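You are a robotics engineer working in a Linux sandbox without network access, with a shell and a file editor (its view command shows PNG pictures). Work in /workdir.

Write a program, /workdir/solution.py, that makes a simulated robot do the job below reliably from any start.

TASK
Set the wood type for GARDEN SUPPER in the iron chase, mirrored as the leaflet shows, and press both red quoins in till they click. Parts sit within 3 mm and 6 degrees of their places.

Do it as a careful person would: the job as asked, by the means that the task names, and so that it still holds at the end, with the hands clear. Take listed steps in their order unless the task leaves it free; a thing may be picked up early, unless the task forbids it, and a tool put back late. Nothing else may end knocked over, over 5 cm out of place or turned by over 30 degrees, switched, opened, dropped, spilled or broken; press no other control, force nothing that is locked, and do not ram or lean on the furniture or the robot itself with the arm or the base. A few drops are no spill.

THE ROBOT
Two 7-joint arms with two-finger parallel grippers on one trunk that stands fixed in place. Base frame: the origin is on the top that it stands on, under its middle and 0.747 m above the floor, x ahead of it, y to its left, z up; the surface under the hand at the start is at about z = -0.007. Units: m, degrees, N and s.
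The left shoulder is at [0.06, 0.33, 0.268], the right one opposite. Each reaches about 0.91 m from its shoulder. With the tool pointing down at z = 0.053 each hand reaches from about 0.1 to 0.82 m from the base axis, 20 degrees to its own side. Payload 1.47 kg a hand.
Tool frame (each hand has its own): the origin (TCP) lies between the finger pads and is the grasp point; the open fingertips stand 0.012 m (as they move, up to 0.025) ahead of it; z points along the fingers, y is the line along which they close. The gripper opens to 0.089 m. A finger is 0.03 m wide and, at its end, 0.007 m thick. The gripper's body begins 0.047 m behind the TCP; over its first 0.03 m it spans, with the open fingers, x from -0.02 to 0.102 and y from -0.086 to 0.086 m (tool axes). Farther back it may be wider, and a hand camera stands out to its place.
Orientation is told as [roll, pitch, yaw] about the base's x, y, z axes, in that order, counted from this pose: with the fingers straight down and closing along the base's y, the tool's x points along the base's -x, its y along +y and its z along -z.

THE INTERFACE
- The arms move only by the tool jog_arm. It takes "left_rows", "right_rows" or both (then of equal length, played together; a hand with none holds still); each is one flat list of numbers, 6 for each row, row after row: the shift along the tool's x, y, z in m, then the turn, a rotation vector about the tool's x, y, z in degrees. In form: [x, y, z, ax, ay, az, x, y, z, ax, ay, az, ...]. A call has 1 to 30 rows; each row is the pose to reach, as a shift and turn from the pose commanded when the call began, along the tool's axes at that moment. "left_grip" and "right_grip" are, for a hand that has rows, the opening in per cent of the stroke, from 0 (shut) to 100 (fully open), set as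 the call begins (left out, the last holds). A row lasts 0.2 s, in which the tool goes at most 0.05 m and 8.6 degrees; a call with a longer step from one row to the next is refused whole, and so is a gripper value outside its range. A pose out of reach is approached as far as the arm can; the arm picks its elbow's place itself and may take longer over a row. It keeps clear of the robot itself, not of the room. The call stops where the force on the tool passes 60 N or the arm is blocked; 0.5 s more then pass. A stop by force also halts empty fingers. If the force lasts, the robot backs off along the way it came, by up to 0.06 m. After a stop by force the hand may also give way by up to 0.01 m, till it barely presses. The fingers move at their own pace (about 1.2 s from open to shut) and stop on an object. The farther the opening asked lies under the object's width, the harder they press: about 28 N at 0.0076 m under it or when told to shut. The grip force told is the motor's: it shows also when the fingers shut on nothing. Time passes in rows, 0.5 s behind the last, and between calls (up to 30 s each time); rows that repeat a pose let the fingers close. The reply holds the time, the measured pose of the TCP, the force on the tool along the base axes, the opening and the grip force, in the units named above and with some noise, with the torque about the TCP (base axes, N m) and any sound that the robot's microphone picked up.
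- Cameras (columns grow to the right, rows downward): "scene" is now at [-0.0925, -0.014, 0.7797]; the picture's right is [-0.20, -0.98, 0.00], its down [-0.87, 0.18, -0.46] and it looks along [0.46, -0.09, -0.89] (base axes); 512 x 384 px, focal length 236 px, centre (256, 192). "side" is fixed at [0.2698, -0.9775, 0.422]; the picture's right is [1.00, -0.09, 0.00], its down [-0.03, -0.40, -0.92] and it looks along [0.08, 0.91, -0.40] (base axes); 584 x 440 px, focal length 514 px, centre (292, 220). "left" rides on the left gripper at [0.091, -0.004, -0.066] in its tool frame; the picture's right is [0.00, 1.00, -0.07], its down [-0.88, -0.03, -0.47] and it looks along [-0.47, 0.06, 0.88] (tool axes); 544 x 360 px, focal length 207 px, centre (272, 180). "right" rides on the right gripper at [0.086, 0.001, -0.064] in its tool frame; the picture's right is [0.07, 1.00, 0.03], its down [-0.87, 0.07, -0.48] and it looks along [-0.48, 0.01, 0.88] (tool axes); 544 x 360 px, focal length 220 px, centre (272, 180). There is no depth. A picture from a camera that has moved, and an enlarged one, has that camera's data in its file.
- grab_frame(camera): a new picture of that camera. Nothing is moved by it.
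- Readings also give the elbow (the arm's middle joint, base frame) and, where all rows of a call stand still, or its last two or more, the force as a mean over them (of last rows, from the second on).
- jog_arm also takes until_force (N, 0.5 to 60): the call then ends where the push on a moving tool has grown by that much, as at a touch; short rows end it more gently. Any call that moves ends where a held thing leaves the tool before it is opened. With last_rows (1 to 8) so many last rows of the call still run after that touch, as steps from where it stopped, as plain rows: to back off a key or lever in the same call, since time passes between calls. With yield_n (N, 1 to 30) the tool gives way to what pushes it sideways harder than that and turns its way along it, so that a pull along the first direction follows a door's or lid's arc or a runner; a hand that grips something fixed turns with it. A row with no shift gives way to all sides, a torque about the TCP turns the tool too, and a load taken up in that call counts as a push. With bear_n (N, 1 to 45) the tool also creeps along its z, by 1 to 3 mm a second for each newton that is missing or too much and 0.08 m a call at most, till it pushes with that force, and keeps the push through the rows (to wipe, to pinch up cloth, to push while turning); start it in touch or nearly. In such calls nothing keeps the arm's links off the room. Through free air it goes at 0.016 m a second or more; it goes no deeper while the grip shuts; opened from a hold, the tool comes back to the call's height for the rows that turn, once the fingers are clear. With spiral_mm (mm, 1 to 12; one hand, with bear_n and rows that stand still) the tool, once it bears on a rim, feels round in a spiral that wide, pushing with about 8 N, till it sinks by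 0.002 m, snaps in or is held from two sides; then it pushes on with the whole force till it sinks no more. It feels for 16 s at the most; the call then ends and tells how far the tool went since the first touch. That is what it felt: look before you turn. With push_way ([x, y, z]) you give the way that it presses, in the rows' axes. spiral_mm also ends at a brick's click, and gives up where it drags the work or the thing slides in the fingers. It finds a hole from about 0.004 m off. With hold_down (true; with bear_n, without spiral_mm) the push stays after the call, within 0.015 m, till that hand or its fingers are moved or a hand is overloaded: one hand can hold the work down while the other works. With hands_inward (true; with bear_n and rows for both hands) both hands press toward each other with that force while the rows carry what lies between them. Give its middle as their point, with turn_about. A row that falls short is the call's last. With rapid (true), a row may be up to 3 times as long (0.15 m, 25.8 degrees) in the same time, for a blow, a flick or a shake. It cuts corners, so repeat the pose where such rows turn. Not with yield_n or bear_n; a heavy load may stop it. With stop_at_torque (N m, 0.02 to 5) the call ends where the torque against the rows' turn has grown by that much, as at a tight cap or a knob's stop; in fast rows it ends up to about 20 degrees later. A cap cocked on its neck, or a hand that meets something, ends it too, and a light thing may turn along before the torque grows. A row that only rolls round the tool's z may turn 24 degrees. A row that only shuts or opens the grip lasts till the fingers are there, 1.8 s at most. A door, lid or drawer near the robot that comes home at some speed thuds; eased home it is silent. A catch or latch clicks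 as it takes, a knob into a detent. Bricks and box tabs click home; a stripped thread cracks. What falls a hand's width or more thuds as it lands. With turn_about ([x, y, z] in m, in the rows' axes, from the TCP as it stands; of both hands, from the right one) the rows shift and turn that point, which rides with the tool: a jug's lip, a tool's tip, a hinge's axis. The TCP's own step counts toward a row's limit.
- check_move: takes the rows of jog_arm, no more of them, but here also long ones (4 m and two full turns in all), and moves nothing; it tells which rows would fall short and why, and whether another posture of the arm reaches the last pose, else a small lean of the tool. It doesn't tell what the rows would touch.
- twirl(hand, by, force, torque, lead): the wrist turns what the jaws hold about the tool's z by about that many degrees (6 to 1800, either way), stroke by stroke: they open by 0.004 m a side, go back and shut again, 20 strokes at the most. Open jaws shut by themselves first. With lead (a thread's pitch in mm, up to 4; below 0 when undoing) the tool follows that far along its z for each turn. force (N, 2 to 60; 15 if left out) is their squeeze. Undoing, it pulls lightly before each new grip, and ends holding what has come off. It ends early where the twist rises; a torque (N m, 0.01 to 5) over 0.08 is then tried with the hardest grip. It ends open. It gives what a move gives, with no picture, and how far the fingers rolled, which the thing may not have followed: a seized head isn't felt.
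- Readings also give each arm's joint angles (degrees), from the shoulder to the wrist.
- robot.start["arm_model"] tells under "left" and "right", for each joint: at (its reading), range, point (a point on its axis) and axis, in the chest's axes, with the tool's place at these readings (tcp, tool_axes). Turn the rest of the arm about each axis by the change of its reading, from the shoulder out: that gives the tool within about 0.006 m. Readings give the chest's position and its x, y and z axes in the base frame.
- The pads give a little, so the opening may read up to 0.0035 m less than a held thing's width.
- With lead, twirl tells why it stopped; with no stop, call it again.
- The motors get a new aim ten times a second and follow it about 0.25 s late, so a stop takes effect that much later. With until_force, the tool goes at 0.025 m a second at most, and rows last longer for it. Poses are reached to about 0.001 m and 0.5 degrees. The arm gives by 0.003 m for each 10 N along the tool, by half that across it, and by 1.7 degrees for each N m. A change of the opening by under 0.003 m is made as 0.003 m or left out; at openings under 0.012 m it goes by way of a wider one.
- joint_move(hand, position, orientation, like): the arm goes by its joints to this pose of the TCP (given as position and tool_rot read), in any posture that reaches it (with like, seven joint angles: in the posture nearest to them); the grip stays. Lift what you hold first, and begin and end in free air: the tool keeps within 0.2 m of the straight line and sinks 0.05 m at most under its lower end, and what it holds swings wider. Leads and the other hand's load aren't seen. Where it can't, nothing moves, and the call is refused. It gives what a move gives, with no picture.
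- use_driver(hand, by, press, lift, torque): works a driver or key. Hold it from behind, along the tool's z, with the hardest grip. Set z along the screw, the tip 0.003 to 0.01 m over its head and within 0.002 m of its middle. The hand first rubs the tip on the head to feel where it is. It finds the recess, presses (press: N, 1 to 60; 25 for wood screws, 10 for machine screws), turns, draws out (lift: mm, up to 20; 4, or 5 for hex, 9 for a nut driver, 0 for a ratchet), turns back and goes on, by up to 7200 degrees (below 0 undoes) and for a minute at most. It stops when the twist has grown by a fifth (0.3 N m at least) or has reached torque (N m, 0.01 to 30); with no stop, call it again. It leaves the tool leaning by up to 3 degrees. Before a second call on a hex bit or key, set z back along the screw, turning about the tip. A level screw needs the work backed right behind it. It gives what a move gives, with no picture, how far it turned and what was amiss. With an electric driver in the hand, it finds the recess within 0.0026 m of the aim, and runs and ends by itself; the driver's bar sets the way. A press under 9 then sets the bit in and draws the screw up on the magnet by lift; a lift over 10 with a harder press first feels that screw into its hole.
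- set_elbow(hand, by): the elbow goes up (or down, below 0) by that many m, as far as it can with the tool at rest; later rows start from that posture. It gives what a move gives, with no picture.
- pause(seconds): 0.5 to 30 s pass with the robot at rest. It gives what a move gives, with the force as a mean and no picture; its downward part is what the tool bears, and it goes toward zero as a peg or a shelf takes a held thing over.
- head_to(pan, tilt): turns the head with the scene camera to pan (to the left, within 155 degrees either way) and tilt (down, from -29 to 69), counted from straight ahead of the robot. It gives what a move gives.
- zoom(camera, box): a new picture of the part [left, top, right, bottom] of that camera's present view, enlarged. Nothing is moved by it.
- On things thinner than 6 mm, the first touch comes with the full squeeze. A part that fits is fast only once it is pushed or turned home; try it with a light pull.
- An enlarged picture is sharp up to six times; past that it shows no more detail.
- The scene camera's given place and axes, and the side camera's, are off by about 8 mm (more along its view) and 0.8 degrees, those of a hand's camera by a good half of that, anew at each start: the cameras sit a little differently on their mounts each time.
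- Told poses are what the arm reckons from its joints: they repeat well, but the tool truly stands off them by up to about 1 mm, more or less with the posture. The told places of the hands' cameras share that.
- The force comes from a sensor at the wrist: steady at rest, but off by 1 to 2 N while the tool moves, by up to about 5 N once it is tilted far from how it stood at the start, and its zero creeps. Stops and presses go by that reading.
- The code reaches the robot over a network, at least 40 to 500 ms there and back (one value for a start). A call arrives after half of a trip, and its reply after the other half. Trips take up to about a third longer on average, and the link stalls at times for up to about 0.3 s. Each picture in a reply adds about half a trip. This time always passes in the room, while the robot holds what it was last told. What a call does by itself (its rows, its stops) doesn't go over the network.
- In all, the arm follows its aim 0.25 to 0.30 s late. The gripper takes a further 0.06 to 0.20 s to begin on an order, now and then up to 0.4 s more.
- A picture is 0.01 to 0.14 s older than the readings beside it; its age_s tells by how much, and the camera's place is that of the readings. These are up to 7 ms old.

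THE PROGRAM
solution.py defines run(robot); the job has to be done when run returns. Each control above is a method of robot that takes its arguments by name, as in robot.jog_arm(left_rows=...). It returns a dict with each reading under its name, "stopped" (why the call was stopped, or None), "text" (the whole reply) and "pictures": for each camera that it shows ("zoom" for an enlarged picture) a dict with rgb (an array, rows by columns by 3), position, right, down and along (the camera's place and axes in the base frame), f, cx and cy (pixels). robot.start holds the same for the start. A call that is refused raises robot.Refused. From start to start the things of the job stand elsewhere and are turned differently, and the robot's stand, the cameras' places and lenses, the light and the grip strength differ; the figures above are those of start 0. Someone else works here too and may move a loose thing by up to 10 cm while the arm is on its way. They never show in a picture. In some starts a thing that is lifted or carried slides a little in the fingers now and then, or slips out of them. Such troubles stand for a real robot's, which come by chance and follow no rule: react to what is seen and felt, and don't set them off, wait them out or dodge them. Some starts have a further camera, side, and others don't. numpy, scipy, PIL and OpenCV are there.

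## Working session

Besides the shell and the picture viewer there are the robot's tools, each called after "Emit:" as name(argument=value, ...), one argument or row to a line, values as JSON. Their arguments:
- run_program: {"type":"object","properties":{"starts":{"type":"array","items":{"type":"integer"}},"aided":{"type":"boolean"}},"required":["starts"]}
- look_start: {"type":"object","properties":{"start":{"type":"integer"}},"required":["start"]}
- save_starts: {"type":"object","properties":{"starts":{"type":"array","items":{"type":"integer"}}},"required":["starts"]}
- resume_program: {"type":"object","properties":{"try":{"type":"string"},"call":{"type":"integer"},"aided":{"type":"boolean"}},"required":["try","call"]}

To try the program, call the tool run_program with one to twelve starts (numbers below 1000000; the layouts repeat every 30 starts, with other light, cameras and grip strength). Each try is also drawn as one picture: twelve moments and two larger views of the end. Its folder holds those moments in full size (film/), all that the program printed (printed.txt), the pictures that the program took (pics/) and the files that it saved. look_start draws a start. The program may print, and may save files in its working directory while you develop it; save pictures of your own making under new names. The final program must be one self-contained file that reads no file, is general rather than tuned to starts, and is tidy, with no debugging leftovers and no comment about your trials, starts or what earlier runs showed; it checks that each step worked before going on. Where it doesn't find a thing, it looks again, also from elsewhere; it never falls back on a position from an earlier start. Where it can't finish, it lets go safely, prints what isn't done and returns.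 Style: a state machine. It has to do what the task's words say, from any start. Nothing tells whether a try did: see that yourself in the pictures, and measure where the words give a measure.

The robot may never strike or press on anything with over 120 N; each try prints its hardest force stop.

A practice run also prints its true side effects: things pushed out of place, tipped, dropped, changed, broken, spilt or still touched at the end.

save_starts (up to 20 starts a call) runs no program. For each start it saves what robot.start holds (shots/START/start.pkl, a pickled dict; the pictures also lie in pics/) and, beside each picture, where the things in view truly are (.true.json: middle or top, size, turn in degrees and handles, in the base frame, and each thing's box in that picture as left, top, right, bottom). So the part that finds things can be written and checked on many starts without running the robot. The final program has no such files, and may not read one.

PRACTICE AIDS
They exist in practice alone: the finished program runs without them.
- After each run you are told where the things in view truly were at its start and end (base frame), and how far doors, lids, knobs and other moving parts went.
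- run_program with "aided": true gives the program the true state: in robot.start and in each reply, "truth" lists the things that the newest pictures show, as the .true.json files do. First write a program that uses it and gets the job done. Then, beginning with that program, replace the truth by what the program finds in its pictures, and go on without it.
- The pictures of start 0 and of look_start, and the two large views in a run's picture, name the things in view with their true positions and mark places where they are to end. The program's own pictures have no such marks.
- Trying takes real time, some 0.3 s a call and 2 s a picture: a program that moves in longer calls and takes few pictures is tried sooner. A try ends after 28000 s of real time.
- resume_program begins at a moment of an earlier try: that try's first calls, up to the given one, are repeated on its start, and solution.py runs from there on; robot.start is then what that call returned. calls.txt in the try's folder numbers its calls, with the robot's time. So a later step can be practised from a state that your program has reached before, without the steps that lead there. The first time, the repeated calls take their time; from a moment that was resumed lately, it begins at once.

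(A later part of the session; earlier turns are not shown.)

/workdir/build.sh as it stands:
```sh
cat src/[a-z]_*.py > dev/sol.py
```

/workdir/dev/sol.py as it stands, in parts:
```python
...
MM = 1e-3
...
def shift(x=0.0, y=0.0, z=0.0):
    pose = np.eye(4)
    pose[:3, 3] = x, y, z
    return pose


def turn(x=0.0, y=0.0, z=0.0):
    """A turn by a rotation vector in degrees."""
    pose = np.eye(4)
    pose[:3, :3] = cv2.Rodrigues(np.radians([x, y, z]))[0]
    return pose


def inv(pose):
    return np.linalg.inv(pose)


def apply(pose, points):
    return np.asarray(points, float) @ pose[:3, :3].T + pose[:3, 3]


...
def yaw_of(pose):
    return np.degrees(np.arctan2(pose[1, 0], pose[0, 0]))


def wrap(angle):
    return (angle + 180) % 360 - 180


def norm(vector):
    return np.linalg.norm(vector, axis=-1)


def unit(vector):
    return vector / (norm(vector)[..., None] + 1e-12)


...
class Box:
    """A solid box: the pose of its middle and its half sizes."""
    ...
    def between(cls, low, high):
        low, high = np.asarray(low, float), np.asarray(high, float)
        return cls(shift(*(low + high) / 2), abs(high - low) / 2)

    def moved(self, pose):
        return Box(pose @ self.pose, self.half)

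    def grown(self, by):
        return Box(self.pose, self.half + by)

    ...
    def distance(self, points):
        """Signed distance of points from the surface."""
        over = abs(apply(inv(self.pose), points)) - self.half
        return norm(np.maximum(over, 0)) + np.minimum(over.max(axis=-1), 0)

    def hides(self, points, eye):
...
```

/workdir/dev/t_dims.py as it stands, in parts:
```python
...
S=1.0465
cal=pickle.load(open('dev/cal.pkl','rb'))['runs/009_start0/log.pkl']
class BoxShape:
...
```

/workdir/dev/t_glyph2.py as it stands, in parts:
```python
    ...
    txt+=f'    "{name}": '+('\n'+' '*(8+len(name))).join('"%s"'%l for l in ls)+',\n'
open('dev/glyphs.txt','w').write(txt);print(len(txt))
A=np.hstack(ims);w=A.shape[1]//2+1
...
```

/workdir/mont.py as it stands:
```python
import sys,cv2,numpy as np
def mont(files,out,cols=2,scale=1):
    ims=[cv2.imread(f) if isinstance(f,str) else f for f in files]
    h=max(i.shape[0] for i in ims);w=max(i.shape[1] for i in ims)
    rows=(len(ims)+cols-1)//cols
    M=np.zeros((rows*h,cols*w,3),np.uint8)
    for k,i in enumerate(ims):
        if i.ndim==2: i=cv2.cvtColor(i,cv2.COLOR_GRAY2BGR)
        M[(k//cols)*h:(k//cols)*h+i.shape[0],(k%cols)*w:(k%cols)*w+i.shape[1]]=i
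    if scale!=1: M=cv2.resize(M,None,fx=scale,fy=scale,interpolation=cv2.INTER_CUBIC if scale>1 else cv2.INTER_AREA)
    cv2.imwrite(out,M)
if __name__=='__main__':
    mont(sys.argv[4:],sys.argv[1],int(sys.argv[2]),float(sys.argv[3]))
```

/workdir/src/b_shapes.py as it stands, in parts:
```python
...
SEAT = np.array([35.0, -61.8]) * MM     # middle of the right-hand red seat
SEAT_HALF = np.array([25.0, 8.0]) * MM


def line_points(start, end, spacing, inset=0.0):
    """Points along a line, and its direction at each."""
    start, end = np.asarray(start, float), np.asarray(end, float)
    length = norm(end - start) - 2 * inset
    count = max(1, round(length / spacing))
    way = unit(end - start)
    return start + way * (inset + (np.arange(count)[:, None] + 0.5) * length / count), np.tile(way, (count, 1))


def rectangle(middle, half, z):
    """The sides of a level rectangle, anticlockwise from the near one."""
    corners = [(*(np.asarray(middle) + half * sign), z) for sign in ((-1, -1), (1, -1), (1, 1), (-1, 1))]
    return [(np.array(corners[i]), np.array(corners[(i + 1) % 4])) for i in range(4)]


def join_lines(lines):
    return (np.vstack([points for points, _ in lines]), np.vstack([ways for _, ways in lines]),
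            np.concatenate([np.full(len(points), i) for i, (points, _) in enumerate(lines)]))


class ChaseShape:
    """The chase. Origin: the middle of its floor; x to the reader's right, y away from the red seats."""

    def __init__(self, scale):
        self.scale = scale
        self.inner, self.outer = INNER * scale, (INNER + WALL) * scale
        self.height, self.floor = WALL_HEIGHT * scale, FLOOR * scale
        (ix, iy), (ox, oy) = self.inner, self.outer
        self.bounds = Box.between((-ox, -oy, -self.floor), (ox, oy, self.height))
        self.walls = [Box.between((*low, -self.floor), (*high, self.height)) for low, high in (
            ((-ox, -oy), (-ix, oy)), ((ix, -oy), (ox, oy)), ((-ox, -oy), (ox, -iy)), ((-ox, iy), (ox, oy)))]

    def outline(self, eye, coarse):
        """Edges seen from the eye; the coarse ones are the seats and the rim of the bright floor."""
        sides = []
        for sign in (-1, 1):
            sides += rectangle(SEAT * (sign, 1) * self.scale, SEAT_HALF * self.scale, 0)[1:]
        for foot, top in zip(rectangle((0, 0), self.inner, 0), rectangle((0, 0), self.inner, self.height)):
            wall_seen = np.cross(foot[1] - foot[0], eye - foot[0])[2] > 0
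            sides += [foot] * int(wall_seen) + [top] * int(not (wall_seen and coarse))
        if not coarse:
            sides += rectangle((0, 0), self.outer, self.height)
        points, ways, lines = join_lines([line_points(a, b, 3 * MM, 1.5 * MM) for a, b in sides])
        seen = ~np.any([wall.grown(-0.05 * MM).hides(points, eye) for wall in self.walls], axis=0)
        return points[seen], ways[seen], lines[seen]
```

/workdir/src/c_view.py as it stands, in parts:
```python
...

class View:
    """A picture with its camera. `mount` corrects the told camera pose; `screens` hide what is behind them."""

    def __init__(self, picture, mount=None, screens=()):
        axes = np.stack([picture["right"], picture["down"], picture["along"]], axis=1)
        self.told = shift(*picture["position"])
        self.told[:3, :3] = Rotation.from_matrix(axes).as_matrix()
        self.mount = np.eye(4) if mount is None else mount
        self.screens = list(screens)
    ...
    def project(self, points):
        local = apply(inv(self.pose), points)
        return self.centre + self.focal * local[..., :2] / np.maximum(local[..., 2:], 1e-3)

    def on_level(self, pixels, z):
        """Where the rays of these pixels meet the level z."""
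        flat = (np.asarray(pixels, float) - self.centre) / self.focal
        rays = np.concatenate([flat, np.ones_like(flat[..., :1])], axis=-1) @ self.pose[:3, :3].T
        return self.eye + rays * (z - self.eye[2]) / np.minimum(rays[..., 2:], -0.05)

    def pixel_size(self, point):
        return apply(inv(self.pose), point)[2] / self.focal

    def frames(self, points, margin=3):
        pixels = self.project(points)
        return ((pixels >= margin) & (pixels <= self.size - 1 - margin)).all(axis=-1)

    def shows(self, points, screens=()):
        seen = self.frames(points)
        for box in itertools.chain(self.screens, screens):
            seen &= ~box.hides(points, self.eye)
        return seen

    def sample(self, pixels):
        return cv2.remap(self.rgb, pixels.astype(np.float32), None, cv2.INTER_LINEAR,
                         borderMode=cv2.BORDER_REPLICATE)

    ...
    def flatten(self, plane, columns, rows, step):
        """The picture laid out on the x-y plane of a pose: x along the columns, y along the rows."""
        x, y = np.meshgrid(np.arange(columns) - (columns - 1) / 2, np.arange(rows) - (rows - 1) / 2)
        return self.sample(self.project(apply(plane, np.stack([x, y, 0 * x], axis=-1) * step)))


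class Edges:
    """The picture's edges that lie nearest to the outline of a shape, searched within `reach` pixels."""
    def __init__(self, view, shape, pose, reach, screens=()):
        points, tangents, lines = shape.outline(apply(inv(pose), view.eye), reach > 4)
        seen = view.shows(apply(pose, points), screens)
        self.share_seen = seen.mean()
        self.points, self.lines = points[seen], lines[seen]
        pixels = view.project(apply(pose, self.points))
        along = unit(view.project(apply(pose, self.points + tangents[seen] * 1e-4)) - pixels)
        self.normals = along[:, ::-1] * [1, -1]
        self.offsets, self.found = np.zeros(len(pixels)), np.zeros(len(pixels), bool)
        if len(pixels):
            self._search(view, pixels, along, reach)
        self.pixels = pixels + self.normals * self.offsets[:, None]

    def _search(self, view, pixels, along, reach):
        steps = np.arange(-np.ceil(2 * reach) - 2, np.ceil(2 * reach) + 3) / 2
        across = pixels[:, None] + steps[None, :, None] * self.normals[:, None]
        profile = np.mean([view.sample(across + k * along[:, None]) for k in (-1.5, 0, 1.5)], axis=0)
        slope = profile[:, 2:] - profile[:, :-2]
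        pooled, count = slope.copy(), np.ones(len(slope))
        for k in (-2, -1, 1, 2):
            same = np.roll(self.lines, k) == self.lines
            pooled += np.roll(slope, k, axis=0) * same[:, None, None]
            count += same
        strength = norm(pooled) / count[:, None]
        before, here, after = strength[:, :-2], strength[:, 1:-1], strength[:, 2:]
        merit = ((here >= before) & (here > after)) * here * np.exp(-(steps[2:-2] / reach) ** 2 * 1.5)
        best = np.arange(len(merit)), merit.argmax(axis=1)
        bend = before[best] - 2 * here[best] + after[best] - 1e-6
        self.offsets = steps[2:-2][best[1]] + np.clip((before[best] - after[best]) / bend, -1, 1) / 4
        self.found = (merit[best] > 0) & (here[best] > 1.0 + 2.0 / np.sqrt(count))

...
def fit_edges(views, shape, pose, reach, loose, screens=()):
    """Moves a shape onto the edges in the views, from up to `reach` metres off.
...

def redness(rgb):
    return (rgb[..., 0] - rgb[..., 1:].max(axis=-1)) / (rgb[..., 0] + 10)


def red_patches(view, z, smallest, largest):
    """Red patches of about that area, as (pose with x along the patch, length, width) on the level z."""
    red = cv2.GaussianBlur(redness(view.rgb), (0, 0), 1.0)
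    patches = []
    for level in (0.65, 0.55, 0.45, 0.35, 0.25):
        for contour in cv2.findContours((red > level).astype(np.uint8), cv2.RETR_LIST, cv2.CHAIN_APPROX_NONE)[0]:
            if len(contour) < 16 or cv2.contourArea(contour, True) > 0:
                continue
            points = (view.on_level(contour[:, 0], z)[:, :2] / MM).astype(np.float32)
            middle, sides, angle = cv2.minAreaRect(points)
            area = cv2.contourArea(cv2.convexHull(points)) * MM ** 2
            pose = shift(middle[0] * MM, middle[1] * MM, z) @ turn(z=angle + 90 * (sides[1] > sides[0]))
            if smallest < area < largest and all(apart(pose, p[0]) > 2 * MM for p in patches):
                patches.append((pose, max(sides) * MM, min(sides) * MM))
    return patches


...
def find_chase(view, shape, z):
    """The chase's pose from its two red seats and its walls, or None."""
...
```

View /workdir/pics/m.png

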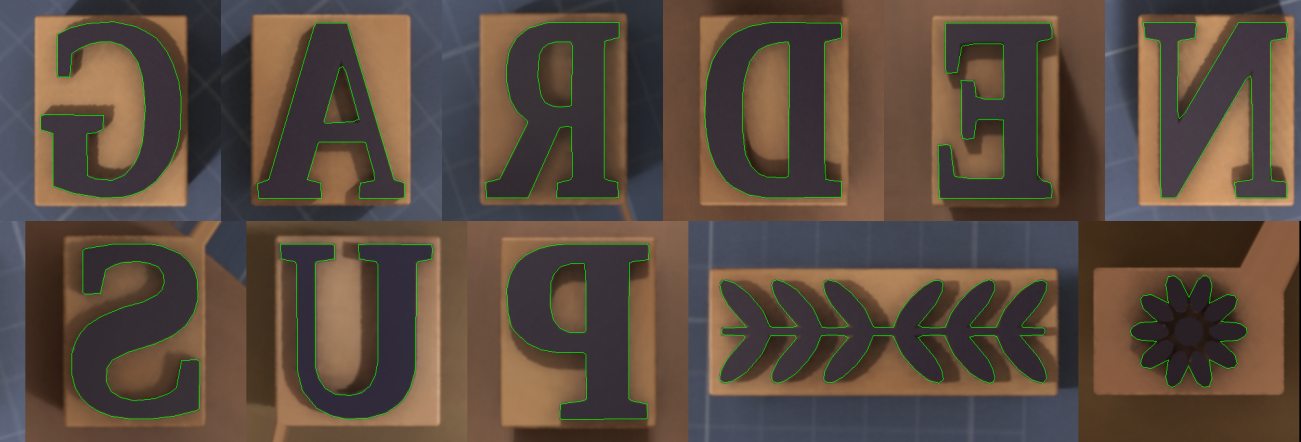

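```bash
cd /workdir; python3 - <<'E'
s=open('src/b_shapes.py').read()
g=open('dev/glyphs.txt').read()
s=s.replace('''SEAT_HALF = np.array([25.0, 8.0]) * MM
''','''SEAT_HALF = np.array([25.0, 8.0]) * MM
RELIEF = 2.4 * MM                       # height of a glyph over its block
STRIPE_HALF = np.array([18.0, 2.55]) * MM   # the bright stripe on top of a quoin

LETTER_WIDTHS = {"G": 24.0, "A": 25.0, "R": 23.0, "D": 23.5, "E": 20.0, "N": 24.5, "S": 22.2, "U": 26.0, "P": 24.4}
SIZES = {**{letter: (width, 30.0, 20.9) for letter, width in LETTER_WIDTHS.items()},
         "leaf": (55.0, 20.0, 20.9), "daisy": (30.0, 20.0, 20.9),
         "strip": (140.0, 14.0, 12.0), "quoin": (50.0, 18.3, 21.0)}

# Outlines of the mirrored glyphs, seen from above, in tenths of a millimetre; holes follow a semicolon.
GLYPHS = {
'''+g+'''}

PLAIN, INK, RED = range(3)  # what lies on the left of an edge: anything, a glyph, red paint
''')
s=s.replace('''def line_points(start, end, spacing, inset=0.0):
    """Points along a line, and its direction at each."""''','''def line_points(start, end, spacing, inset=0.0, tone=PLAIN):
    """Points along an edge, with its direction and tone at each."""''')
s=s.replace('''    return start + way * (inset + (np.arange(count)[:, None] + 0.5) * length / count), np.tile(way, (count, 1))
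''','''    points = start + way * (inset + (np.arange(count)[:, None] + 0.5) * length / count)
    return points, np.tile(way, (count, 1)), np.full(count, tone)
''')
a=s.index('def join_lines');b=s.index('class ChaseShape')
s=s[:a]+'''def join_lines(lines):
    """An outline: points, directions, tones and the number of the edge that each point is on."""
    numbers = [np.full(len(line[0]), i) for i, line in enumerate(lines)]
    return [np.concatenate(column) for column in (*zip(*lines), numbers)]


'''+s[b:]
a=s.index('        points, ways, lines = join_lines')
s=s[:a]+'''        outline = join_lines([line_points(a, b, 3 * MM, 1.5 * MM) for a, b in sides])
        hidden = np.any([wall.grown(-0.05 * MM).hides(outline[0], eye) for wall in self.walls], axis=0)
        return [column[~hidden] for column in outline]


class PartShape:
    """A block, strip or quoin. Origin: the middle of its body; the axes are the chase's once it is set."""

    def __init__(self, kind, scale):
        self.kind, self.scale = kind, scale
        self.half = np.array(SIZES[kind]) * scale * MM / 2
        self.radius = {"quoin": 1.8, "strip": 0.4}.get(kind, 0.8) * MM
        self.relief = RELIEF * scale * (kind in GLYPHS)
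        self.bounds = Box.between(-self.half, self.half + (0, 0, self.relief))
        self.reversible = kind not in LETTER_WIDTHS
        if kind in GLYPHS:
            self._build_glyph()

    def _build_glyph(self):
        loops = [np.array([pair.split(",") for pair in loop.split()], int) for loop in GLYPHS[self.kind].split(";")]
        self.ink_map = cv2.fillPoly(np.zeros((601, 601), np.uint8), [(loop + 300).astype(np.int32) for loop in loops], 1)
        lines = []
        for loop in loops:
            corners = np.c_[loop * self.scale * MM / 10, np.zeros(len(loop))]
            sides = [line_points(a, b, 0.8 * MM, tone=INK) for a, b in zip(corners, np.roll(corners, -1, axis=0))]
            lines.append(join_lines(sides)[:3])
        self.glyph = join_lines(lines)

    def inked(self, points):
        cells = np.clip(np.round(points[..., :2] * 10 / (self.scale * MM)) + 300, 0, 600).astype(int)
        return self.ink_map[cells[..., 1], cells[..., 0]] > 0

    def face_seen(self, points, slopes):
        """Whether rays through points over the glyph, with these slopes, meet the glyph, or the wood round it."""
        ink = np.any([self.inked(points[..., :2] + slopes * self.relief * k) for k in (0, 0.33, 0.67, 1)], axis=0)
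        wood = (abs(points[..., :2] + slopes * self.relief) < self.half[:2] - 0.3 * MM).all(axis=-1)
        return ink, wood & ~ink

    def outline(self, eye, coarse):
        """Edges seen from the eye; of a block that shows its face, the coarse ones are the glyph's."""
        lines = self._body_lines(eye)
        from_above = unit(eye - (0, 0, self.half[2]))[2] > 0.25
        if self.kind == "quoin" and from_above and not coarse:
            lines += [line_points(b, a, 1.5 * MM, 0.5 * MM, RED) for a, b in rectangle((0, 0), STRIPE_HALF, self.half[2])]
        body = join_lines(lines)
        if not (self.relief and from_above):
            return body
        glyph = self._glyph_outline(eye)
        if coarse:
            return glyph
        slopes = (body[0] - eye)[:, :2] / (eye - body[0])[:, 2:]
        over = body[0][:, :2] - slopes * (self.half[2] + self.relief - body[0][:, 2:])
        free = ~self.face_seen(over, slopes)[0]
        body[3] += glyph[3].max() + 1
        return [np.concatenate([a, b[free]]) for a, b in zip(glyph, body)]

    def _body_lines(self, eye):
        lines = []
        for k, a, b in itertools.product(range(3), (-1, 1), (-1, 1)):
            axis, one, other = np.roll(np.eye(3), -k, axis=0) * [[1], [a], [b]]
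            faces_seen = sum(eye @ face > self.half @ abs(face) for face in (one, other))
            if faces_seen == 0 or (faces_seen == 2 and self.kind != "strip"):
                continue
            middle, out = (one + other) * (self.half - self.radius), unit(one + other)
            if faces_seen == 1:
                axis = axis * np.sign(np.cross(axis, eye - middle) @ out)
                out = unit(np.cross(axis, eye - middle))
            middle, reach = middle + out * self.radius, axis * self.half[k]
            lines.append(line_points(middle - reach, middle + reach, np.clip(self.half[k] / 10, 1.2 * MM, 3 * MM),
                                     self.radius + 0.7 * MM, RED if self.kind == "quoin" else PLAIN))
        return lines

    def _glyph_outline(self, eye):
        points, ways, tones, numbers = self.glyph
        slopes = (points - eye)[:, :2] / (eye[2] - self.half[2])
        out = ways[:, 1::-1] * (1, -1)
        at_foot = (out * slopes).sum(axis=1) < 0
        beside = points[:, :2] + out * 0.5 * MM - slopes * self.relief * at_foot[:, None]
        clear = self.face_seen(beside, slopes)[1]
        points = np.c_[points[:, :2], self.half[2] + self.relief * ~at_foot]
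        return [column[clear] for column in (points, ways, tones, numbers)]


@lru_cache(maxsize=None)
def part_shape(kind, scale):
    return PartShape(kind, scale)
'''
open('src/b_shapes.py','w').write(s)
s=open('src/c_view.py').read()
s=s.replace("points, tangents, lines = shape","points, tangents, tones, lines = shape").replace("self.points, self.lines = points[seen], lines[seen]","self.points, self.tones, self.lines = points[seen], tones[seen], lines[seen]")
s=s.replace('''        slope = profile[:, 2:] - profile[:, :-2]
''','''        profile = np.dstack([profile, -60 * woodness(profile, 0.9), 100 * redness(profile)])
        slope = profile[:, 2:] - profile[:, :-2]
''')
s=s.replace('''        strength = norm(pooled) / count[:, None]
''','''        strength = np.choose(self.tones[:, None], [norm(pooled[..., :3]), pooled[..., 3], pooled[..., 4]])
        strength = strength / count[:, None]
''')
r=s[s.index('def redness'):s.index('def red_patches')]
s=s.replace(r,'')
s=s.replace('class View:',r+'''def woodness(rgb, shade_proof=0.7):
    """High on bare wood and low on a glyph, also in shade and glare."""
    return np.log(rgb[..., 0] + 6) - shade_proof * np.log(rgb[..., 2] + 6)


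class View:''')
open('src/c_view.py','w').write(s)
E
cat > src/d_find.py <<'E'


# ---------------------------------------------------------------- finding the parts

class Part:
    """A part as it was seen. `faced` tells that its top face was seen, so the pose is known in full."""

    def __init__(self, shape, pose, score, faced=True):
        self.shape, self.kind, self.pose, self.score, self.faced = shape, shape.kind, pose, score, faced

    @property
    def box(self):
        return self.shape.bounds.moved(self.pose)

    @property
    def upright(self):
        return self.faced and self.pose[2, 2] > 0.8

    def coincides(self, other):
        """Whether both are sightings of one thing."""
        return any(a.box.distance([*b.pose[:2, 3], a.pose[2, 3]]) < 1 * MM for a, b in ((self, other), (other, self)))


def distinct(parts):
    kept = []
    for part in sorted(parts, key=lambda p: -p.score):
        if not any(part.coincides(other) for other in kept):
            kept.append(part)
    return kept


def level_map(view, z, step):
    """The view laid out on the level z: the picture, where it is valid, and each pixel's place."""
    corners = view.on_level(np.array([(0, 0), (0, 1), (1, 0), (1, 1)]) * (view.size - 1), z)
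    corners = np.clip(corners, *(view.on_level(view.size / 2, z) + [[-0.3], [0.3]]))
    low, high = corners.min(axis=0), corners.max(axis=0)
    x, y = np.meshgrid(np.arange(low[0], high[0], step), np.arange(low[1], high[1], step))
    places = np.dstack([x, y, np.full_like(x, z)])
    return view.sample(view.project(places)), view.frames(places, 1), places


def peaks(values, width, least, most):
    """Row and column of the highest local maxima."""
    rows, columns = np.nonzero((values == ndimage.maximum_filter(values, width)) & (values > least))
    return sorted(zip(rows, columns), key=lambda at: -values[at])[:most]


TEMPLATE_STEP = 1.25 * MM
TEMPLATE_SLACK = 9  # steps by which a glyph may lie off the place that is searched


@lru_cache(maxsize=None)
def glyph_templates(slope):
    """Every glyph at every turn as seen along y with that slope, in groups of one window size."""
    groups = []
    for width, kinds in ((32, [kind for kind in GLYPHS if kind != "leaf"]), (48, ["leaf"])):
        ticks = (np.arange(2 * width) - width + 0.5) * TEMPLATE_STEP / 2
        grid = np.dstack(np.meshgrid(ticks, ticks))
        labels, patterns, masks = [], [], []
        for kind in kinds:
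            shape = part_shape(kind, 1.0)
            for angle in range(0, 180, 5) if shape.reversible else range(0, 360, 10):
                axes = turn(z=angle)[:2, :2]
                ink, wood = (cv2.resize(cv2.GaussianBlur(m.astype(np.float32), (0, 0), 1.0), (width, width),
                                        interpolation=cv2.INTER_AREA).ravel()
                             for m in shape.face_seen(grid @ axes, np.array([0, slope]) @ axes))
                mask = (ink + wood > 0.75).astype(np.float32)
                labels.append((kind, angle))
                patterns.append(unit((wood - wood @ mask / mask.sum()) * mask))
                masks.append(mask)
        groups.append((width, labels, np.array(patterns), np.array(masks)))
    return groups


def glyph_guesses(view, point, normal, scale):
    """Template matches on the plane through a point, as (correlation, kind, pose of the glyph's top)."""
    sight = point - view.eye
    if unit(sight) @ normal > -0.35:
        return []
    away = unit(sight - normal * (sight @ normal) + np.cross(normal, (1e-6, 2e-6, 3e-6)))
    plane = shift(*point)
    plane[:3, :3] = np.stack([np.cross(away, normal), away, normal], axis=1)
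    step, guesses = TEMPLATE_STEP * scale, []
    for width, labels, patterns, masks in glyph_templates(min(2, round(-2 * (sight @ away) / (sight @ normal)) / 2)):
        side = width + 2 * TEMPLATE_SLACK
        patch = woodness(view.flatten(plane, 2 * side, 2 * side, step / 2))
        patch = cv2.resize(patch - patch.mean(), (side, side), interpolation=cv2.INTER_AREA)
        windows = np.lib.stride_tricks.sliding_window_view(patch, (width, width)).reshape(-1, width * width)
        area = masks.sum(axis=1)
        scatter = windows ** 2 @ masks.T - (windows @ masks.T) ** 2 / area
        match = windows @ patterns.T / np.sqrt(np.maximum(scatter, 0) + 0.03 ** 2 * area)
        for i in np.argsort(-match.max(axis=0))[:6]:
            row, column = np.array(divmod(match[:, i].argmax(), 2 * TEMPLATE_SLACK + 1)) - TEMPLATE_SLACK
            kind, angle = labels[i]
            guesses.append((match[:, i].max(), kind, plane @ shift(column * step, row * step) @ turn(z=angle)))
    return guesses


def glyph_match(view, shape, pose, screens=()):
    """Correlation of the picture with the face of a block at that pose."""
    eye = apply(inv(pose), view.eye)
    x, y = np.meshgrid(*(np.arange(-h, h, 0.5 * MM) for h in shape.half[:2]))
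    points = np.stack([x.ravel(), y.ravel(), np.full(x.size, shape.half[2] + shape.relief)], axis=1)
    ink, wood = shape.face_seen(points, (points - eye)[:, :2] / (eye - points)[:, 2:])
    points = apply(pose, points)
    used = (ink | wood) & view.shows(points, screens)
    if eye[2] < 0 or used.mean() < 0.5:
        return 0.0
    seen, expected = woodness(view.colours(points[used]), 0.8), wood[used] * 1.0
    return np.mean((seen - seen.mean()) * expected) / (np.hypot(seen.std(), 0.03) * expected.std() + 1e-9)


def identify_block(view, point, normals, scale, loose):
    """The block whose glyph lies near that point and faces about one of these ways, or None."""
    guesses = glyph_guesses(view, point, normals[0], scale)
    if max((guess[0] for guess in guesses), default=0) < 0.45:
        return None
    for normal in normals[1:]:
        guesses += glyph_guesses(view, point, normal, scale)
    guesses.sort(key=lambda guess: -guess[0])
    tried, found = [], []
    for match, kind, top in guesses:
        if match < max(0.6, guesses[0][0] - 0.12) or len(tried) == 4:
            break
        shape = part_shape(kind, scale)
        if any(kind == k and (shape.reversible or top[:3, 0] @ t[:3, 0] > 0.7) for k, t in tried):
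            continue
        tried.append((kind, top))
        pose, share = fit_edges([view], shape, top @ shift(z=-shape.half[2] - shape.relief), 2 * MM, loose)
        found.append(Part(shape, pose, 0.7 * glyph_match(view, shape, pose) + 0.3 * share))
    return max((part for part in found if part.score > 0.66), key=lambda part: part.score, default=None)


def find_blocks(view, table, scale):
    """Blocks that stand with the glyph up, level or leaning."""
    picture, valid, places = level_map(view, table + 3 * MM + 23.3 * MM * scale, 1.0 * MM)
    wood = cv2.GaussianBlur(woodness(picture), (0, 0), 0.9)
    dy, dx = np.gradient(wood) * ndimage.binary_erosion(valid, iterations=3)
    weight = 1 / (dx * dx + dy * dy + 0.06 ** 2)
    xx, xy, yy = (cv2.GaussianBlur(product * weight, (0, 0), 8) for product in (dx * dx, dx * dy, dy * dy))
    busy = (xx + yy) / 2 - np.hypot((xx - yy) / 2, xy)
    normals = unit(np.array([(0, 0, 1), (0.28, 0, 1), (-0.28, 0, 1), (0, 0.28, 1), (0, -0.28, 1)]))
    blocks = []
    for at in peaks(busy * valid, 13, 0.025, 24):
        if all(block.box.distance(places[at] - (0, 0, 8 * MM)) > 0 for block in blocks):
            block = identify_block(view, places[at], normals, scale, (5, 5, 4, 6, 6, 8))
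            blocks += [block] * (block is not None)
    return blocks


def strip_guesses(view, table, scale):
    """Poses of dark bars of a strip's size, best first."""
    step = 1.0 * MM
    half = part_shape("strip", scale).half
    top = table + 4 * MM + 2 * half[2]
    picture, valid, places = level_map(view, top, step)
    shade = cv2.GaussianBlur(np.log(picture[..., 1] + picture[..., 2] + 10), (0, 0), 1.0)
    slopes = np.dstack(np.gradient(shade)[::-1]) * ndimage.binary_erosion(valid, iterations=3)[..., None]
    side = int(np.hypot(*valid.shape))
    middle = (np.array(valid.shape[::-1]) - 1) / 2
    origin = places[0, 0] + (*middle * step, 0)
    length, width = round(2 * half[0] / step), 2 * half[1] / step
    rows, guesses = np.arange(side), []
    for angle in np.arange(0, 180, 2.5):
        plane = shift(*origin) @ turn(z=angle)
        warp = np.c_[plane[:2, :2], middle - plane[:2, :2] @ [side / 2, side / 2]]
        along, across = (np.tanh(cv2.warpAffine((slopes @ plane[:2, k]).astype(np.float32), warp, (side, side),
                                                flags=cv2.WARP_INVERSE_MAP | cv2.INTER_LINEAR) / 0.07) for k in (0, 1))
        runs = cv2.blur(across * (1 - 0.7 * abs(along)), (length // 3, 1))
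        rises, falls = (cv2.dilate(sign * runs, np.ones((3, 1))) for sign in (1, -1))
        eye = apply(inv(plane), view.eye) / step
        flank = (eye[1] + side / 2 - rows) * 2 * half[2] / (view.eye[2] - table)
        upper, lower = (np.clip(np.round(rows + sign * (width / 2 + np.maximum(sign * flank, 0))), 0, side - 1).astype(int)
                        for sign in (1, -1))
        bar = np.minimum(rises[upper], falls[lower])
        thirds = [np.roll(bar, k * (length // 3), axis=1) for k in (-1, 0, 1)]
        score = (np.min(thirds, axis=0) + np.mean(thirds, axis=0)) / 2
        if score.max() > 0.25:
            for row, column in peaks(score, 25, 0.25, 4):
                place = shift((column - side / 2) * step, (row - side / 2) * step, -half[2])
                guesses.append(Part(part_shape("strip", scale), plane @ place, score[row, column]))
    return [guess.pose for guess in distinct(guesses)[:8]]


def strip_match(views, shape, pose, screens=()):
    """How well the pictures show a brown bar with two ends at that pose."""
    hits, ends, colours = [], [], []
    for view in views:
        edges = Edges(view, shape, pose, 2.5, screens)
        hits.append(edges.hits(1.2))
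        ends.append(np.trunc(edges.points[:, 0] / (shape.half[0] - 0.8 * MM)))
        spine = apply(pose, np.linspace(shape.half * (-0.9, 0, 1), shape.half * (0.9, 0, 1), 30))
        colours.append(view.colours(spine)[view.shows(spine, screens)])
    hits, ends, colours = (np.concatenate(column) for column in (hits, ends, colours))
    if len(colours) < 10 or np.median(woodness(colours, 1.0)) < 0.12:
        return 0.0
    return sum(weight * hits[ends == end].sum() / max(6, (ends == end).sum()) for end, weight in ((-1, 0.25), (0, 0.5), (1, 0.25)))


def find_strips(view, table, scale):
    shape, strips = part_shape("strip", scale), []
    for guess in strip_guesses(view, table, scale):
        guess, _ = fit_edges([view], shape, guess, 2.5 * MM, (2, 2, 2, 0.5, 0.5, 2))
        slides = [guess @ shift(x * MM) for x in np.arange(-14, 14.1, min(1, view.pixel_size(guess[:3, 3]) * 1.5 / MM))]
        guess = max(slides, key=lambda pose: strip_match([view], shape, pose))
        pose, _ = fit_edges([view], shape, guess, 2.5 * MM, (4, 4, 3, 2, 2, 2))
        strips.append(Part(shape, pose, strip_match([view], shape, pose)))
    return [strip for strip in strips if strip.score > 0.55]


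def stripe_seen(view, shape, pose):
    """Whether the top face of a quoin at that pose shows and bears the stripe."""
    if unit(apply(inv(pose), view.eye) - (0, 0, shape.half[2]))[2] < 0.2:
        return False
    x = np.linspace(-0.8, 0.8, 15) * STRIPE_HALF[0] * shape.scale
    lanes = [np.median(redness(view.colours(apply(pose, np.c_[x, 0 * x + y * MM, 0 * x + shape.half[2]]))))
             for y in range(-7, 8)]
    return min(lanes[4:11]) < min(max(lanes[:4]), max(lanes[11:])) * 0.5


def find_quoins(view, table, scale):
    """Quoins on any face."""
    shape, quoins = part_shape("quoin", scale), []
    rests = [turn(z=angle) @ roll for angle in (0, -20, 20) for roll in (turn(), turn(x=90))]
    for patch, length, _ in red_patches(view, table + 12 * MM, 3e-4, 32e-4):
        if length > 0.09 or any(quoin.box.distance(patch[:3, 3]) < 0 for quoin in quoins):
            continue
        guesses = [patch @ rest for rest in rests] if length > 0.04 else []
        fits = [fit_edges([view], Silhouette(shape), guess, 5 * MM, (6, 6, 4, 4, 4, 10)) for guess in guesses]
        pose, share = max(fits, key=lambda fit: fit[1], default=(None, 0))
        if share < 0.55 or not painted_red(view, shape, pose):
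            continue
        faces = [pose @ turn(x=angle) for angle in (0, 90, 180, 270) if stripe_seen(view, shape, pose @ turn(x=angle))]
        if faces:
            fits = [fit_edges([view], shape, face, 2.5 * MM, (4, 4, 4, 6, 6, 5)) for face in faces]
            pose, share = max(fits, key=lambda fit: fit[1])
        quoins.append(Part(shape, pose, share, faced=bool(faces)))
    return quoins


def painted_red(view, shape, pose):
    points = apply(pose, np.array(list(itertools.product((-0.85, -0.4, 0, 0.4, 0.85), (-0.6, 0.6), (-0.6, 0.6)))) * shape.half)
    colours = view.colours(points)
    return np.percentile(redness(colours), 70) > 0.5 and np.median(colours[:, 1] - colours[:, 2]) < 0.12 * np.median(colours[:, 0])


class Silhouette:
    """The outline of a part's body alone."""

    def __init__(self, shape):
        self.shape = shape

    def outline(self, eye, coarse):
        return join_lines(self.shape._body_lines(eye))


def find_parts(view, table, scale):
    return distinct(find_blocks(view, table, scale) + find_quoins(view, table, scale) + find_strips(view, table, scale))
E
sh build.sh; cat > dev/t_find.py <<'E'
import sys,time,pickle,glob;sys.path.insert(0,'dev');sys.path.insert(0,'.')
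from sol import *
from mont import mont
cal=pickle.load(open('dev/cal.pkl','rb'))
def kind(t):
    k=t['name'].replace('letter ','').replace(' block','').replace('spacing ','');return k.upper() if len(k)==1 else k
def draw(v,parts):
    im=np.clip(v.rgb[:,:,::-1],0,255).astype(np.uint8).copy()
    for p in parts:
        for u in v.project(apply(p.pose,p.shape.outline(apply(inv(p.pose),v.eye),0)[0])): cv2.circle(im,(int(round(u[0])),int(round(u[1]))),0,(0,255,0),-1)
        u=v.project(p.pose[:3,3]);cv2.putText(im,'%s %.2f'%(p.kind,p.score),(int(u[0]),int(u[1])-25),0,.5,(0,255,255))
    return im
def cmp(p,T):
    t=min(T[1:],key=lambda t:norm(np.array(t['centre'][:2])-p.pose[:2,3]))
    d=(p.box.pose[:3,3]-t['centre'])*1e3
    if norm(d[:2])>15: return None,'%s? %.2f (%.0f,%.0f)%s'%(p.kind,p.score,*p.pose[:2,3]*1e3,'' if p.upright else ' LYING')
    dy=wrap(yaw_of(p.pose)-t['yaw']);dy=wrap(dy*2)/2 if p.shape.reversible else dy
    dt=np.degrees(np.arccos(min(1,p.pose[2,2])))-t['tilt']
    return (t if kind(t)==p.kind else None,d,dy,dt),'%s%s %.2f d(%.1f,%.1f,%.1f) y%.0f t%.0f/%d'%(p.kind,'' if kind(t)==p.kind else '!='+kind(t),p.score,*d,dy,dt,t['tilt'])
if __name__=='__main__':
  ims=[]
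  for f in sorted(cal):
    Ls=pickle.load(open(f,'rb'));T=Ls[0]['truth'];t0=time.time()
    m,cp,S=cal[f]['left'];sh=ChaseShape(S);table=cp[2,3]-sh.floor
    print(f)
    if 's' in sys.argv[1]:
        Vs=[View(l['pic']) for l in Ls if l['tag']=='tile']
        v=max(Vs,key=lambda v:v.frames(apply(cp,sh.outline(apply(inv(cp),v.eye),0)[0])).mean());p=find_chase(v,sh,cp[2,3])
        v.mount=inv(v.told)@shift(*(cp-p)[:3,3])@v.told
        _,q=fit_edges([v],sh,cp,3*MM,(0,0,0,0,0,0.2,0,8,8,12,.8,.8,.8))
        for u in Vs: u.mount=v.mount
        P=distinct([p for v in Vs for p in find_parts(v,table,S)])
        r=[cmp(p,T) for p in P]
        print('  scene',len(P),round(q,2),round(time.time()-t0),'missing',[(kind(t),t['centre'][:2]) for t in T[1:] if not any(x[0] and x[0][0] is t for x in r)],'min score',min(p.score for p,x in zip(P,r) if x[0]).round(2))
        print('   ','; '.join(x[1] for x in r if not x[0] or not x[0][0] or norm(x[0][1])>8 or abs(x[0][2])>4 or abs(x[0][3])>5))
    if 'h' in sys.argv[1]:
      for l in Ls:
        if 'block' in l['tag'] or 'strip' in l['tag']:
            t0=time.time();v=View(l['pic'],cal[f][l['hand']][0]);P=find_parts(v,table,S)
            print('  ',l['tag'][:8],round(time.time()-t0,1),'; '.join(cmp(p,T)[1] for p in P));ims.append(draw(v,P))
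  pickle.dump(ims,open('/tmp/ims.pkl','wb'))
E
python3 dev/t_find.py s
```

```text
runs/009_start0/log.pkl
  scene 21 0.95 30 missing [('leaf', [0.493, -0.039]), ('P', [0.394, 0.177])] min score 0.69
    quoin? 0.98 (375,-513); strip? 0.97 (439,-371); quoin? 0.85 (383,-210) LYING; daisy 0.83 d(-5.1,1.2,1.5) y-3 t30/0; D!=P 0.82 d(-2.1,0.9,-6.8) y2 t20/0; R? 0.81 (433,285); E? 0.77 (497,10); S 0.75 d(5.6,-0.1,-5.8) y-6 t10/0; N 0.69 d(-3.8,0.4,3.8) y4 t12/0; quoin? 0.61 (281,-122) LYING; strip? 0.60 (567,471)
runs/009_start13/log.pkl
  scene 22 1.0 22 missing [('E', [0.169, -0.305])] min score 0.69
    quoin? 1.00 (164,-48); quoin? 1.00 (291,-280); E? 0.80 (142,123); strip 0.78 d(1.2,14.8,-4.1) y-0 t1/0; R? 0.70 (494,367); A 0.69 d(-0.9,-3.8,4.3) y-8 t-1/13; A? 0.67 (189,310); strip? 0.62 (579,483); quoin? 0.62 (266,29) LYING; quoin? 0.57 (275,-39) LYING
runs/009_start15/log.pkl
  scene 23 0.86 24 missing [('G', [0.154, 0.362]), ('N', [0.279, 0.083])] min score 0.67
    strip? 1.00 (497,-106); quoin? 0.98 (132,-141); strip? 0.81 (577,-257); daisy 0.80 d(-0.3,-1.6,-0.7) y1 t5/0; R? 0.77 (226,121); E 0.72 d(6.9,-2.8,-6.6) y-0 t2/0; leaf 0.71 d(2.8,3.7,-6.8) y-0 t5/0; E? 0.70 (360,169); U 0.69 d(5.2,-4.7,-7.4) y-1 t10/0; P 0.68 d(-3.2,3.1,-1.0) y7 t20/0; leaf 0.67 d(-7.2,0.9,4.8) y-1 t21/0; strip? 0.66 (542,407); strip? 0.62 (284,23); strip? 0.61 (561,437); strip? 0.60 (404,-475); strip? 0.57 (489,456)
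runs/009_start19/log.pkl
  scene 25 1.0 20 missing [] min score 0.68
    quoin? 0.96 (445,-4); strip? 0.95 (461,-166); daisy 0.83 d(1.8,-2.1,-4.2) y-1 t6/0; P 0.83 d(1.2,-0.8,-0.1) y2 t5/0; A 0.80 d(0.7,2.4,2.1) y4 t15/0; P 0.79 d(-0.5,-2.8,-1.7) y-2 t11/0; U 0.78 d(1.1,1.1,1.8) y-0 t6/0; quoin? 0.75 (279,-413); strip? 0.74 (224,-7); R? 0.74 (388,329); strip? 0.74 (287,94); leaf 0.73 d(-1.1,-0.6,3.9) y-1 t9/0; strip? 0.72 (289,-70); N 0.70 d(-1.0,2.5,0.9) y-2 t17/0; A? 0.68 (207,312); daisy? 0.67 (585,-625); strip? 0.66 (390,-1)
runs/009_start29/log.pkl
  scene 31 1.0 39 missing [('A', [0.215, -0.484]), ('E', [0.417, -0.596]), ('leaf', [0.245, -0.416])] min score 0.71
    strip? 0.95 (476,-339); quoin? 0.94 (131,-236); quoin? 0.92 (228,192); strip? 0.82 (531,443); P 0.81 d(3.6,-1.0,-3.0) y-0 t6/0; P 0.77 d(2.7,-1.4,-4.1) y-5 t13/0; R? 0.77 (432,54); R 0.75 d(3.5,2.0,-8.5) y3 t7/0; leaf 0.75 d(4.6,-0.4,-7.8) y1 t7/11; E? 0.74 (183,-149); D 0.71 d(0.8,-2.0,-2.7) y-2 t18/0; S 0.71 d(2.9,-2.9,-3.7) y-13 t23/0; strip? 0.69 (288,-96); strip? 0.68 (340,-233); strip? 0.68 (405,-151); daisy? 0.67 (528,-704); strip? 0.65 (602,283); strip? 0.65 (567,-180); strip? 0.63 (601,42); quoin? 0.61 (586,-71) LYING; strip? 0.60 (526,352); strip? 0.60 (258,-166); strip? 0.59 (-80,72); strip? 0.56 (76,-261); strip? 0.55 (504,422)
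runs/009_start6/log.pkl
  scene 30 1.0 27 missing [('leaf', [0.491, 0.101]), ('strip', [0.389, -0.058])] min score 0.68
    strip? 0.96 (332,-359); quoin? 0.92 (458,-136); strip? 0.87 (332,145); quoin? 0.87 (438,-282); strip? 0.84 (325,-0); E 0.79 d(3.6,2.3,-3.7) y-1 t6/0; strip? 0.76 (404,-58); E? 0.76 (295,186); A 0.74 d(5.1,0.4,-0.2) y-8 t16/0; leaf 0.70 d(2.5,-0.7,-2.6) y-1 t16/0; R 0.69 d(1.8,-0.4,-0.7) y-3 t13/0; strip? 0.69 (342,541); D 0.68 d(-0.5,2.2,0.6) y3 t18/0; daisy? 0.68 (230,475); daisy? 0.67 (523,572); R? 0.67 (411,380); strip? 0.64 (558,111); quoin? 0.61 (288,41) LYING; strip? 0.58 (329,-349); strip? 0.56 (271,40); strip? 0.56 (577,-634); strip? 0.55 (547,28)
```

```bash
cd /workdir; cat > /tmp/a.py <<'E'
import sys;sys.path.insert(0,'dev')
from t_find import *
ims=[]
for s,c in ((0,[.394,.2,.02]),(0,[.49,-.02,.02]),(15,[.26,.1,.02]),(19,[.32,.21,.02])):
    Ls=pickle.load(open(f'runs/009_start{s}/log.pkl','rb'))
    Vs=[View(l['pic']) for l in Ls if l['tag']=='tile']
    v=min(Vs,key=lambda v:norm(v.project(c)-v.size/2));F=v.flatten(shift(*c),220,220,.0006)
    n=lambda a:cv2.normalize(a,None,0,255,cv2.NORM_MINMAX).astype(np.uint8)
    ims+=[F[:,:,::-1].astype(np.uint8),n(woodness(F,.9)),n(woodness(F,.7)),n(woodness(F,.4)),n(F[...,0]-F[...,2]),n(F[...,0]+F[...,1]-1.3*F[...,2])]
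mont(ims,'pics/m.png',6)
E
python3 /tmp/a.py; python3 dev/t_find.py h | head -34
```

```text
runs/009_start0/log.pkl
   letter s 0.8 S 0.83 d(0.5,0.3,-0.9) y1 t1/0
   leaf blo 0.5 leaf 0.79 d(-3.8,3.3,-6.3) y-0 t9/0
   letter e 0.2 E 0.73 d(0.7,-2.8,-2.4) y-0 t5/0
   letter r 0.3 R 0.71 d(-1.8,0.7,-0.5) y0 t2/0
   letter p 0.2 P 0.84 d(0.2,-0.9,-1.3) y-0 t3/0
   letter p 0.3 P 0.82 d(0.5,2.5,-4.9) y-1 t-2/13
   spacing  1.0 strip 0.95 d(-1.2,-1.2,-2.2) y0 t2/0; daisy? 0.67 (329,-448)
   spacing  1.0 strip 0.98 d(0.9,1.3,-1.6) y-1 t1/0; strip 0.70 d(1.0,-1.4,-3.4) y-0 t1/0; daisy? 0.69 (313,-500)
   leaf blo 0.5 E? 0.75 (494,11)
   letter a 0.1 A 0.80 d(-0.6,0.4,-3.1) y0 t3/0
runs/009_start13/log.pkl
   leaf blo 0.5 
   letter a 0.2 A 0.81 d(-0.4,1.5,-2.9) y-0 t-3/13
   letter n 0.3 N 0.72 d(-1.3,-0.2,-1.8) y0 t5/0
   letter r 0.4 R 0.72 d(-0.5,3.7,-0.8) y-2 t15/0
   letter u 0.3 U 0.70 d(3.6,4.3,-8.3) y-4 t9/0
   letter s 0.3 S 0.81 d(-0.0,0.8,-0.1) y0 t1/0
   spacing  0.9 strip? 0.65 (373,-226)
   spacing  2.1 quoin? 0.96 (294,-279); strip 0.74 d(2.7,2.5,-1.9) y-0 t1/0; S 0.67 d(5.9,4.9,-5.6) y3 t4/0; strip 0.65 d(13.3,-0.7,-2.3) y1 t1/0
   letter d 0.2 D 0.83 d(-0.5,0.7,0.7) y-0 t1/0
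runs/009_start15/log.pkl
   letter n 0.2 N 0.78 d(-5.4,1.9,-7.4) y0 t3/15
   letter s 0.2 S 0.79 d(-0.4,0.4,-0.6) y-0 t1/0
   leaf blo 0.3 leaf 0.79 d(1.6,-5.2,-8.5) y-0 t8/0
   letter r 0.3 R 0.79 d(-1.7,0.2,-1.6) y1 t0/0
   letter p 0.1 P 0.75 d(-2.6,1.7,-1.4) y1 t4/0
   spacing  0.9 quoin? 1.00 (206,-362); A 0.75 d(-5.7,-2.8,-7.8) y-1 t10/0
   spacing  0.9 daisy? 0.70 (528,-370); strip? 0.56 (334,-272)
   letter u 0.3 U 0.72 d(-3.1,2.3,-2.3) y-1 t14/0
   letter e 0.1 E 0.75 d(-0.3,1.5,-1.6) y1 t4/0
   leaf blo 0.4 leaf 0.78 d(-3.5,5.6,-7.9) y-1 t11/0
runs/009_start19/log.pkl
   letter s 0.2 S 0.75 d(1.5,3.1,-0.7) y0 t15/0
```

View /workdir/pics/m.png

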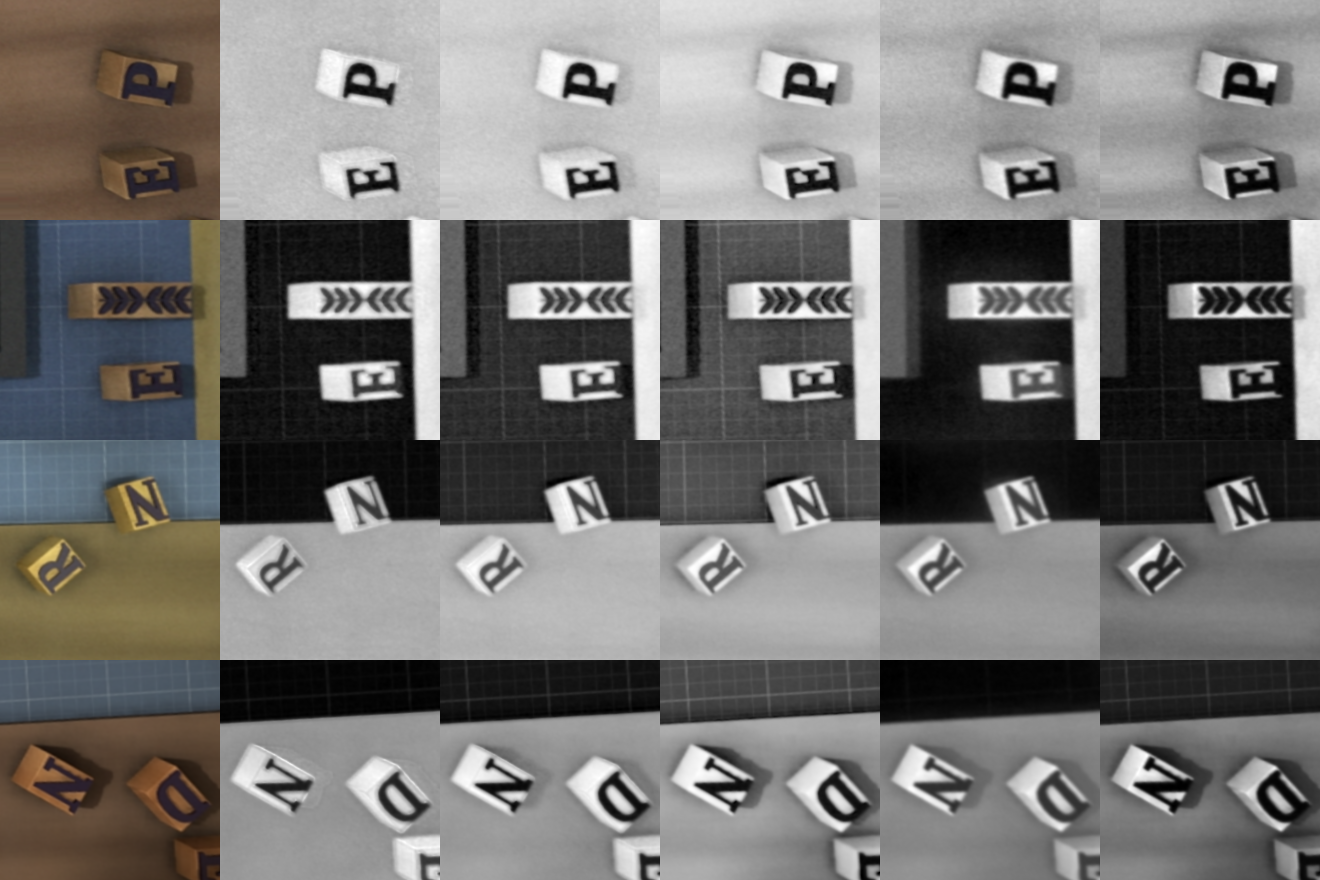

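```bash
cd /workdir; python3 dev/t_find.py h >/dev/null; python3 -c "
import pickle
from mont import mont
I=pickle.load(open('/tmp/ims.pkl','rb'))
mont([I[i][60:300,130:410] for i in (0,1,2,3,14,21)],'pics/m.png',3,1.5)"
```

```text
(no output)
```

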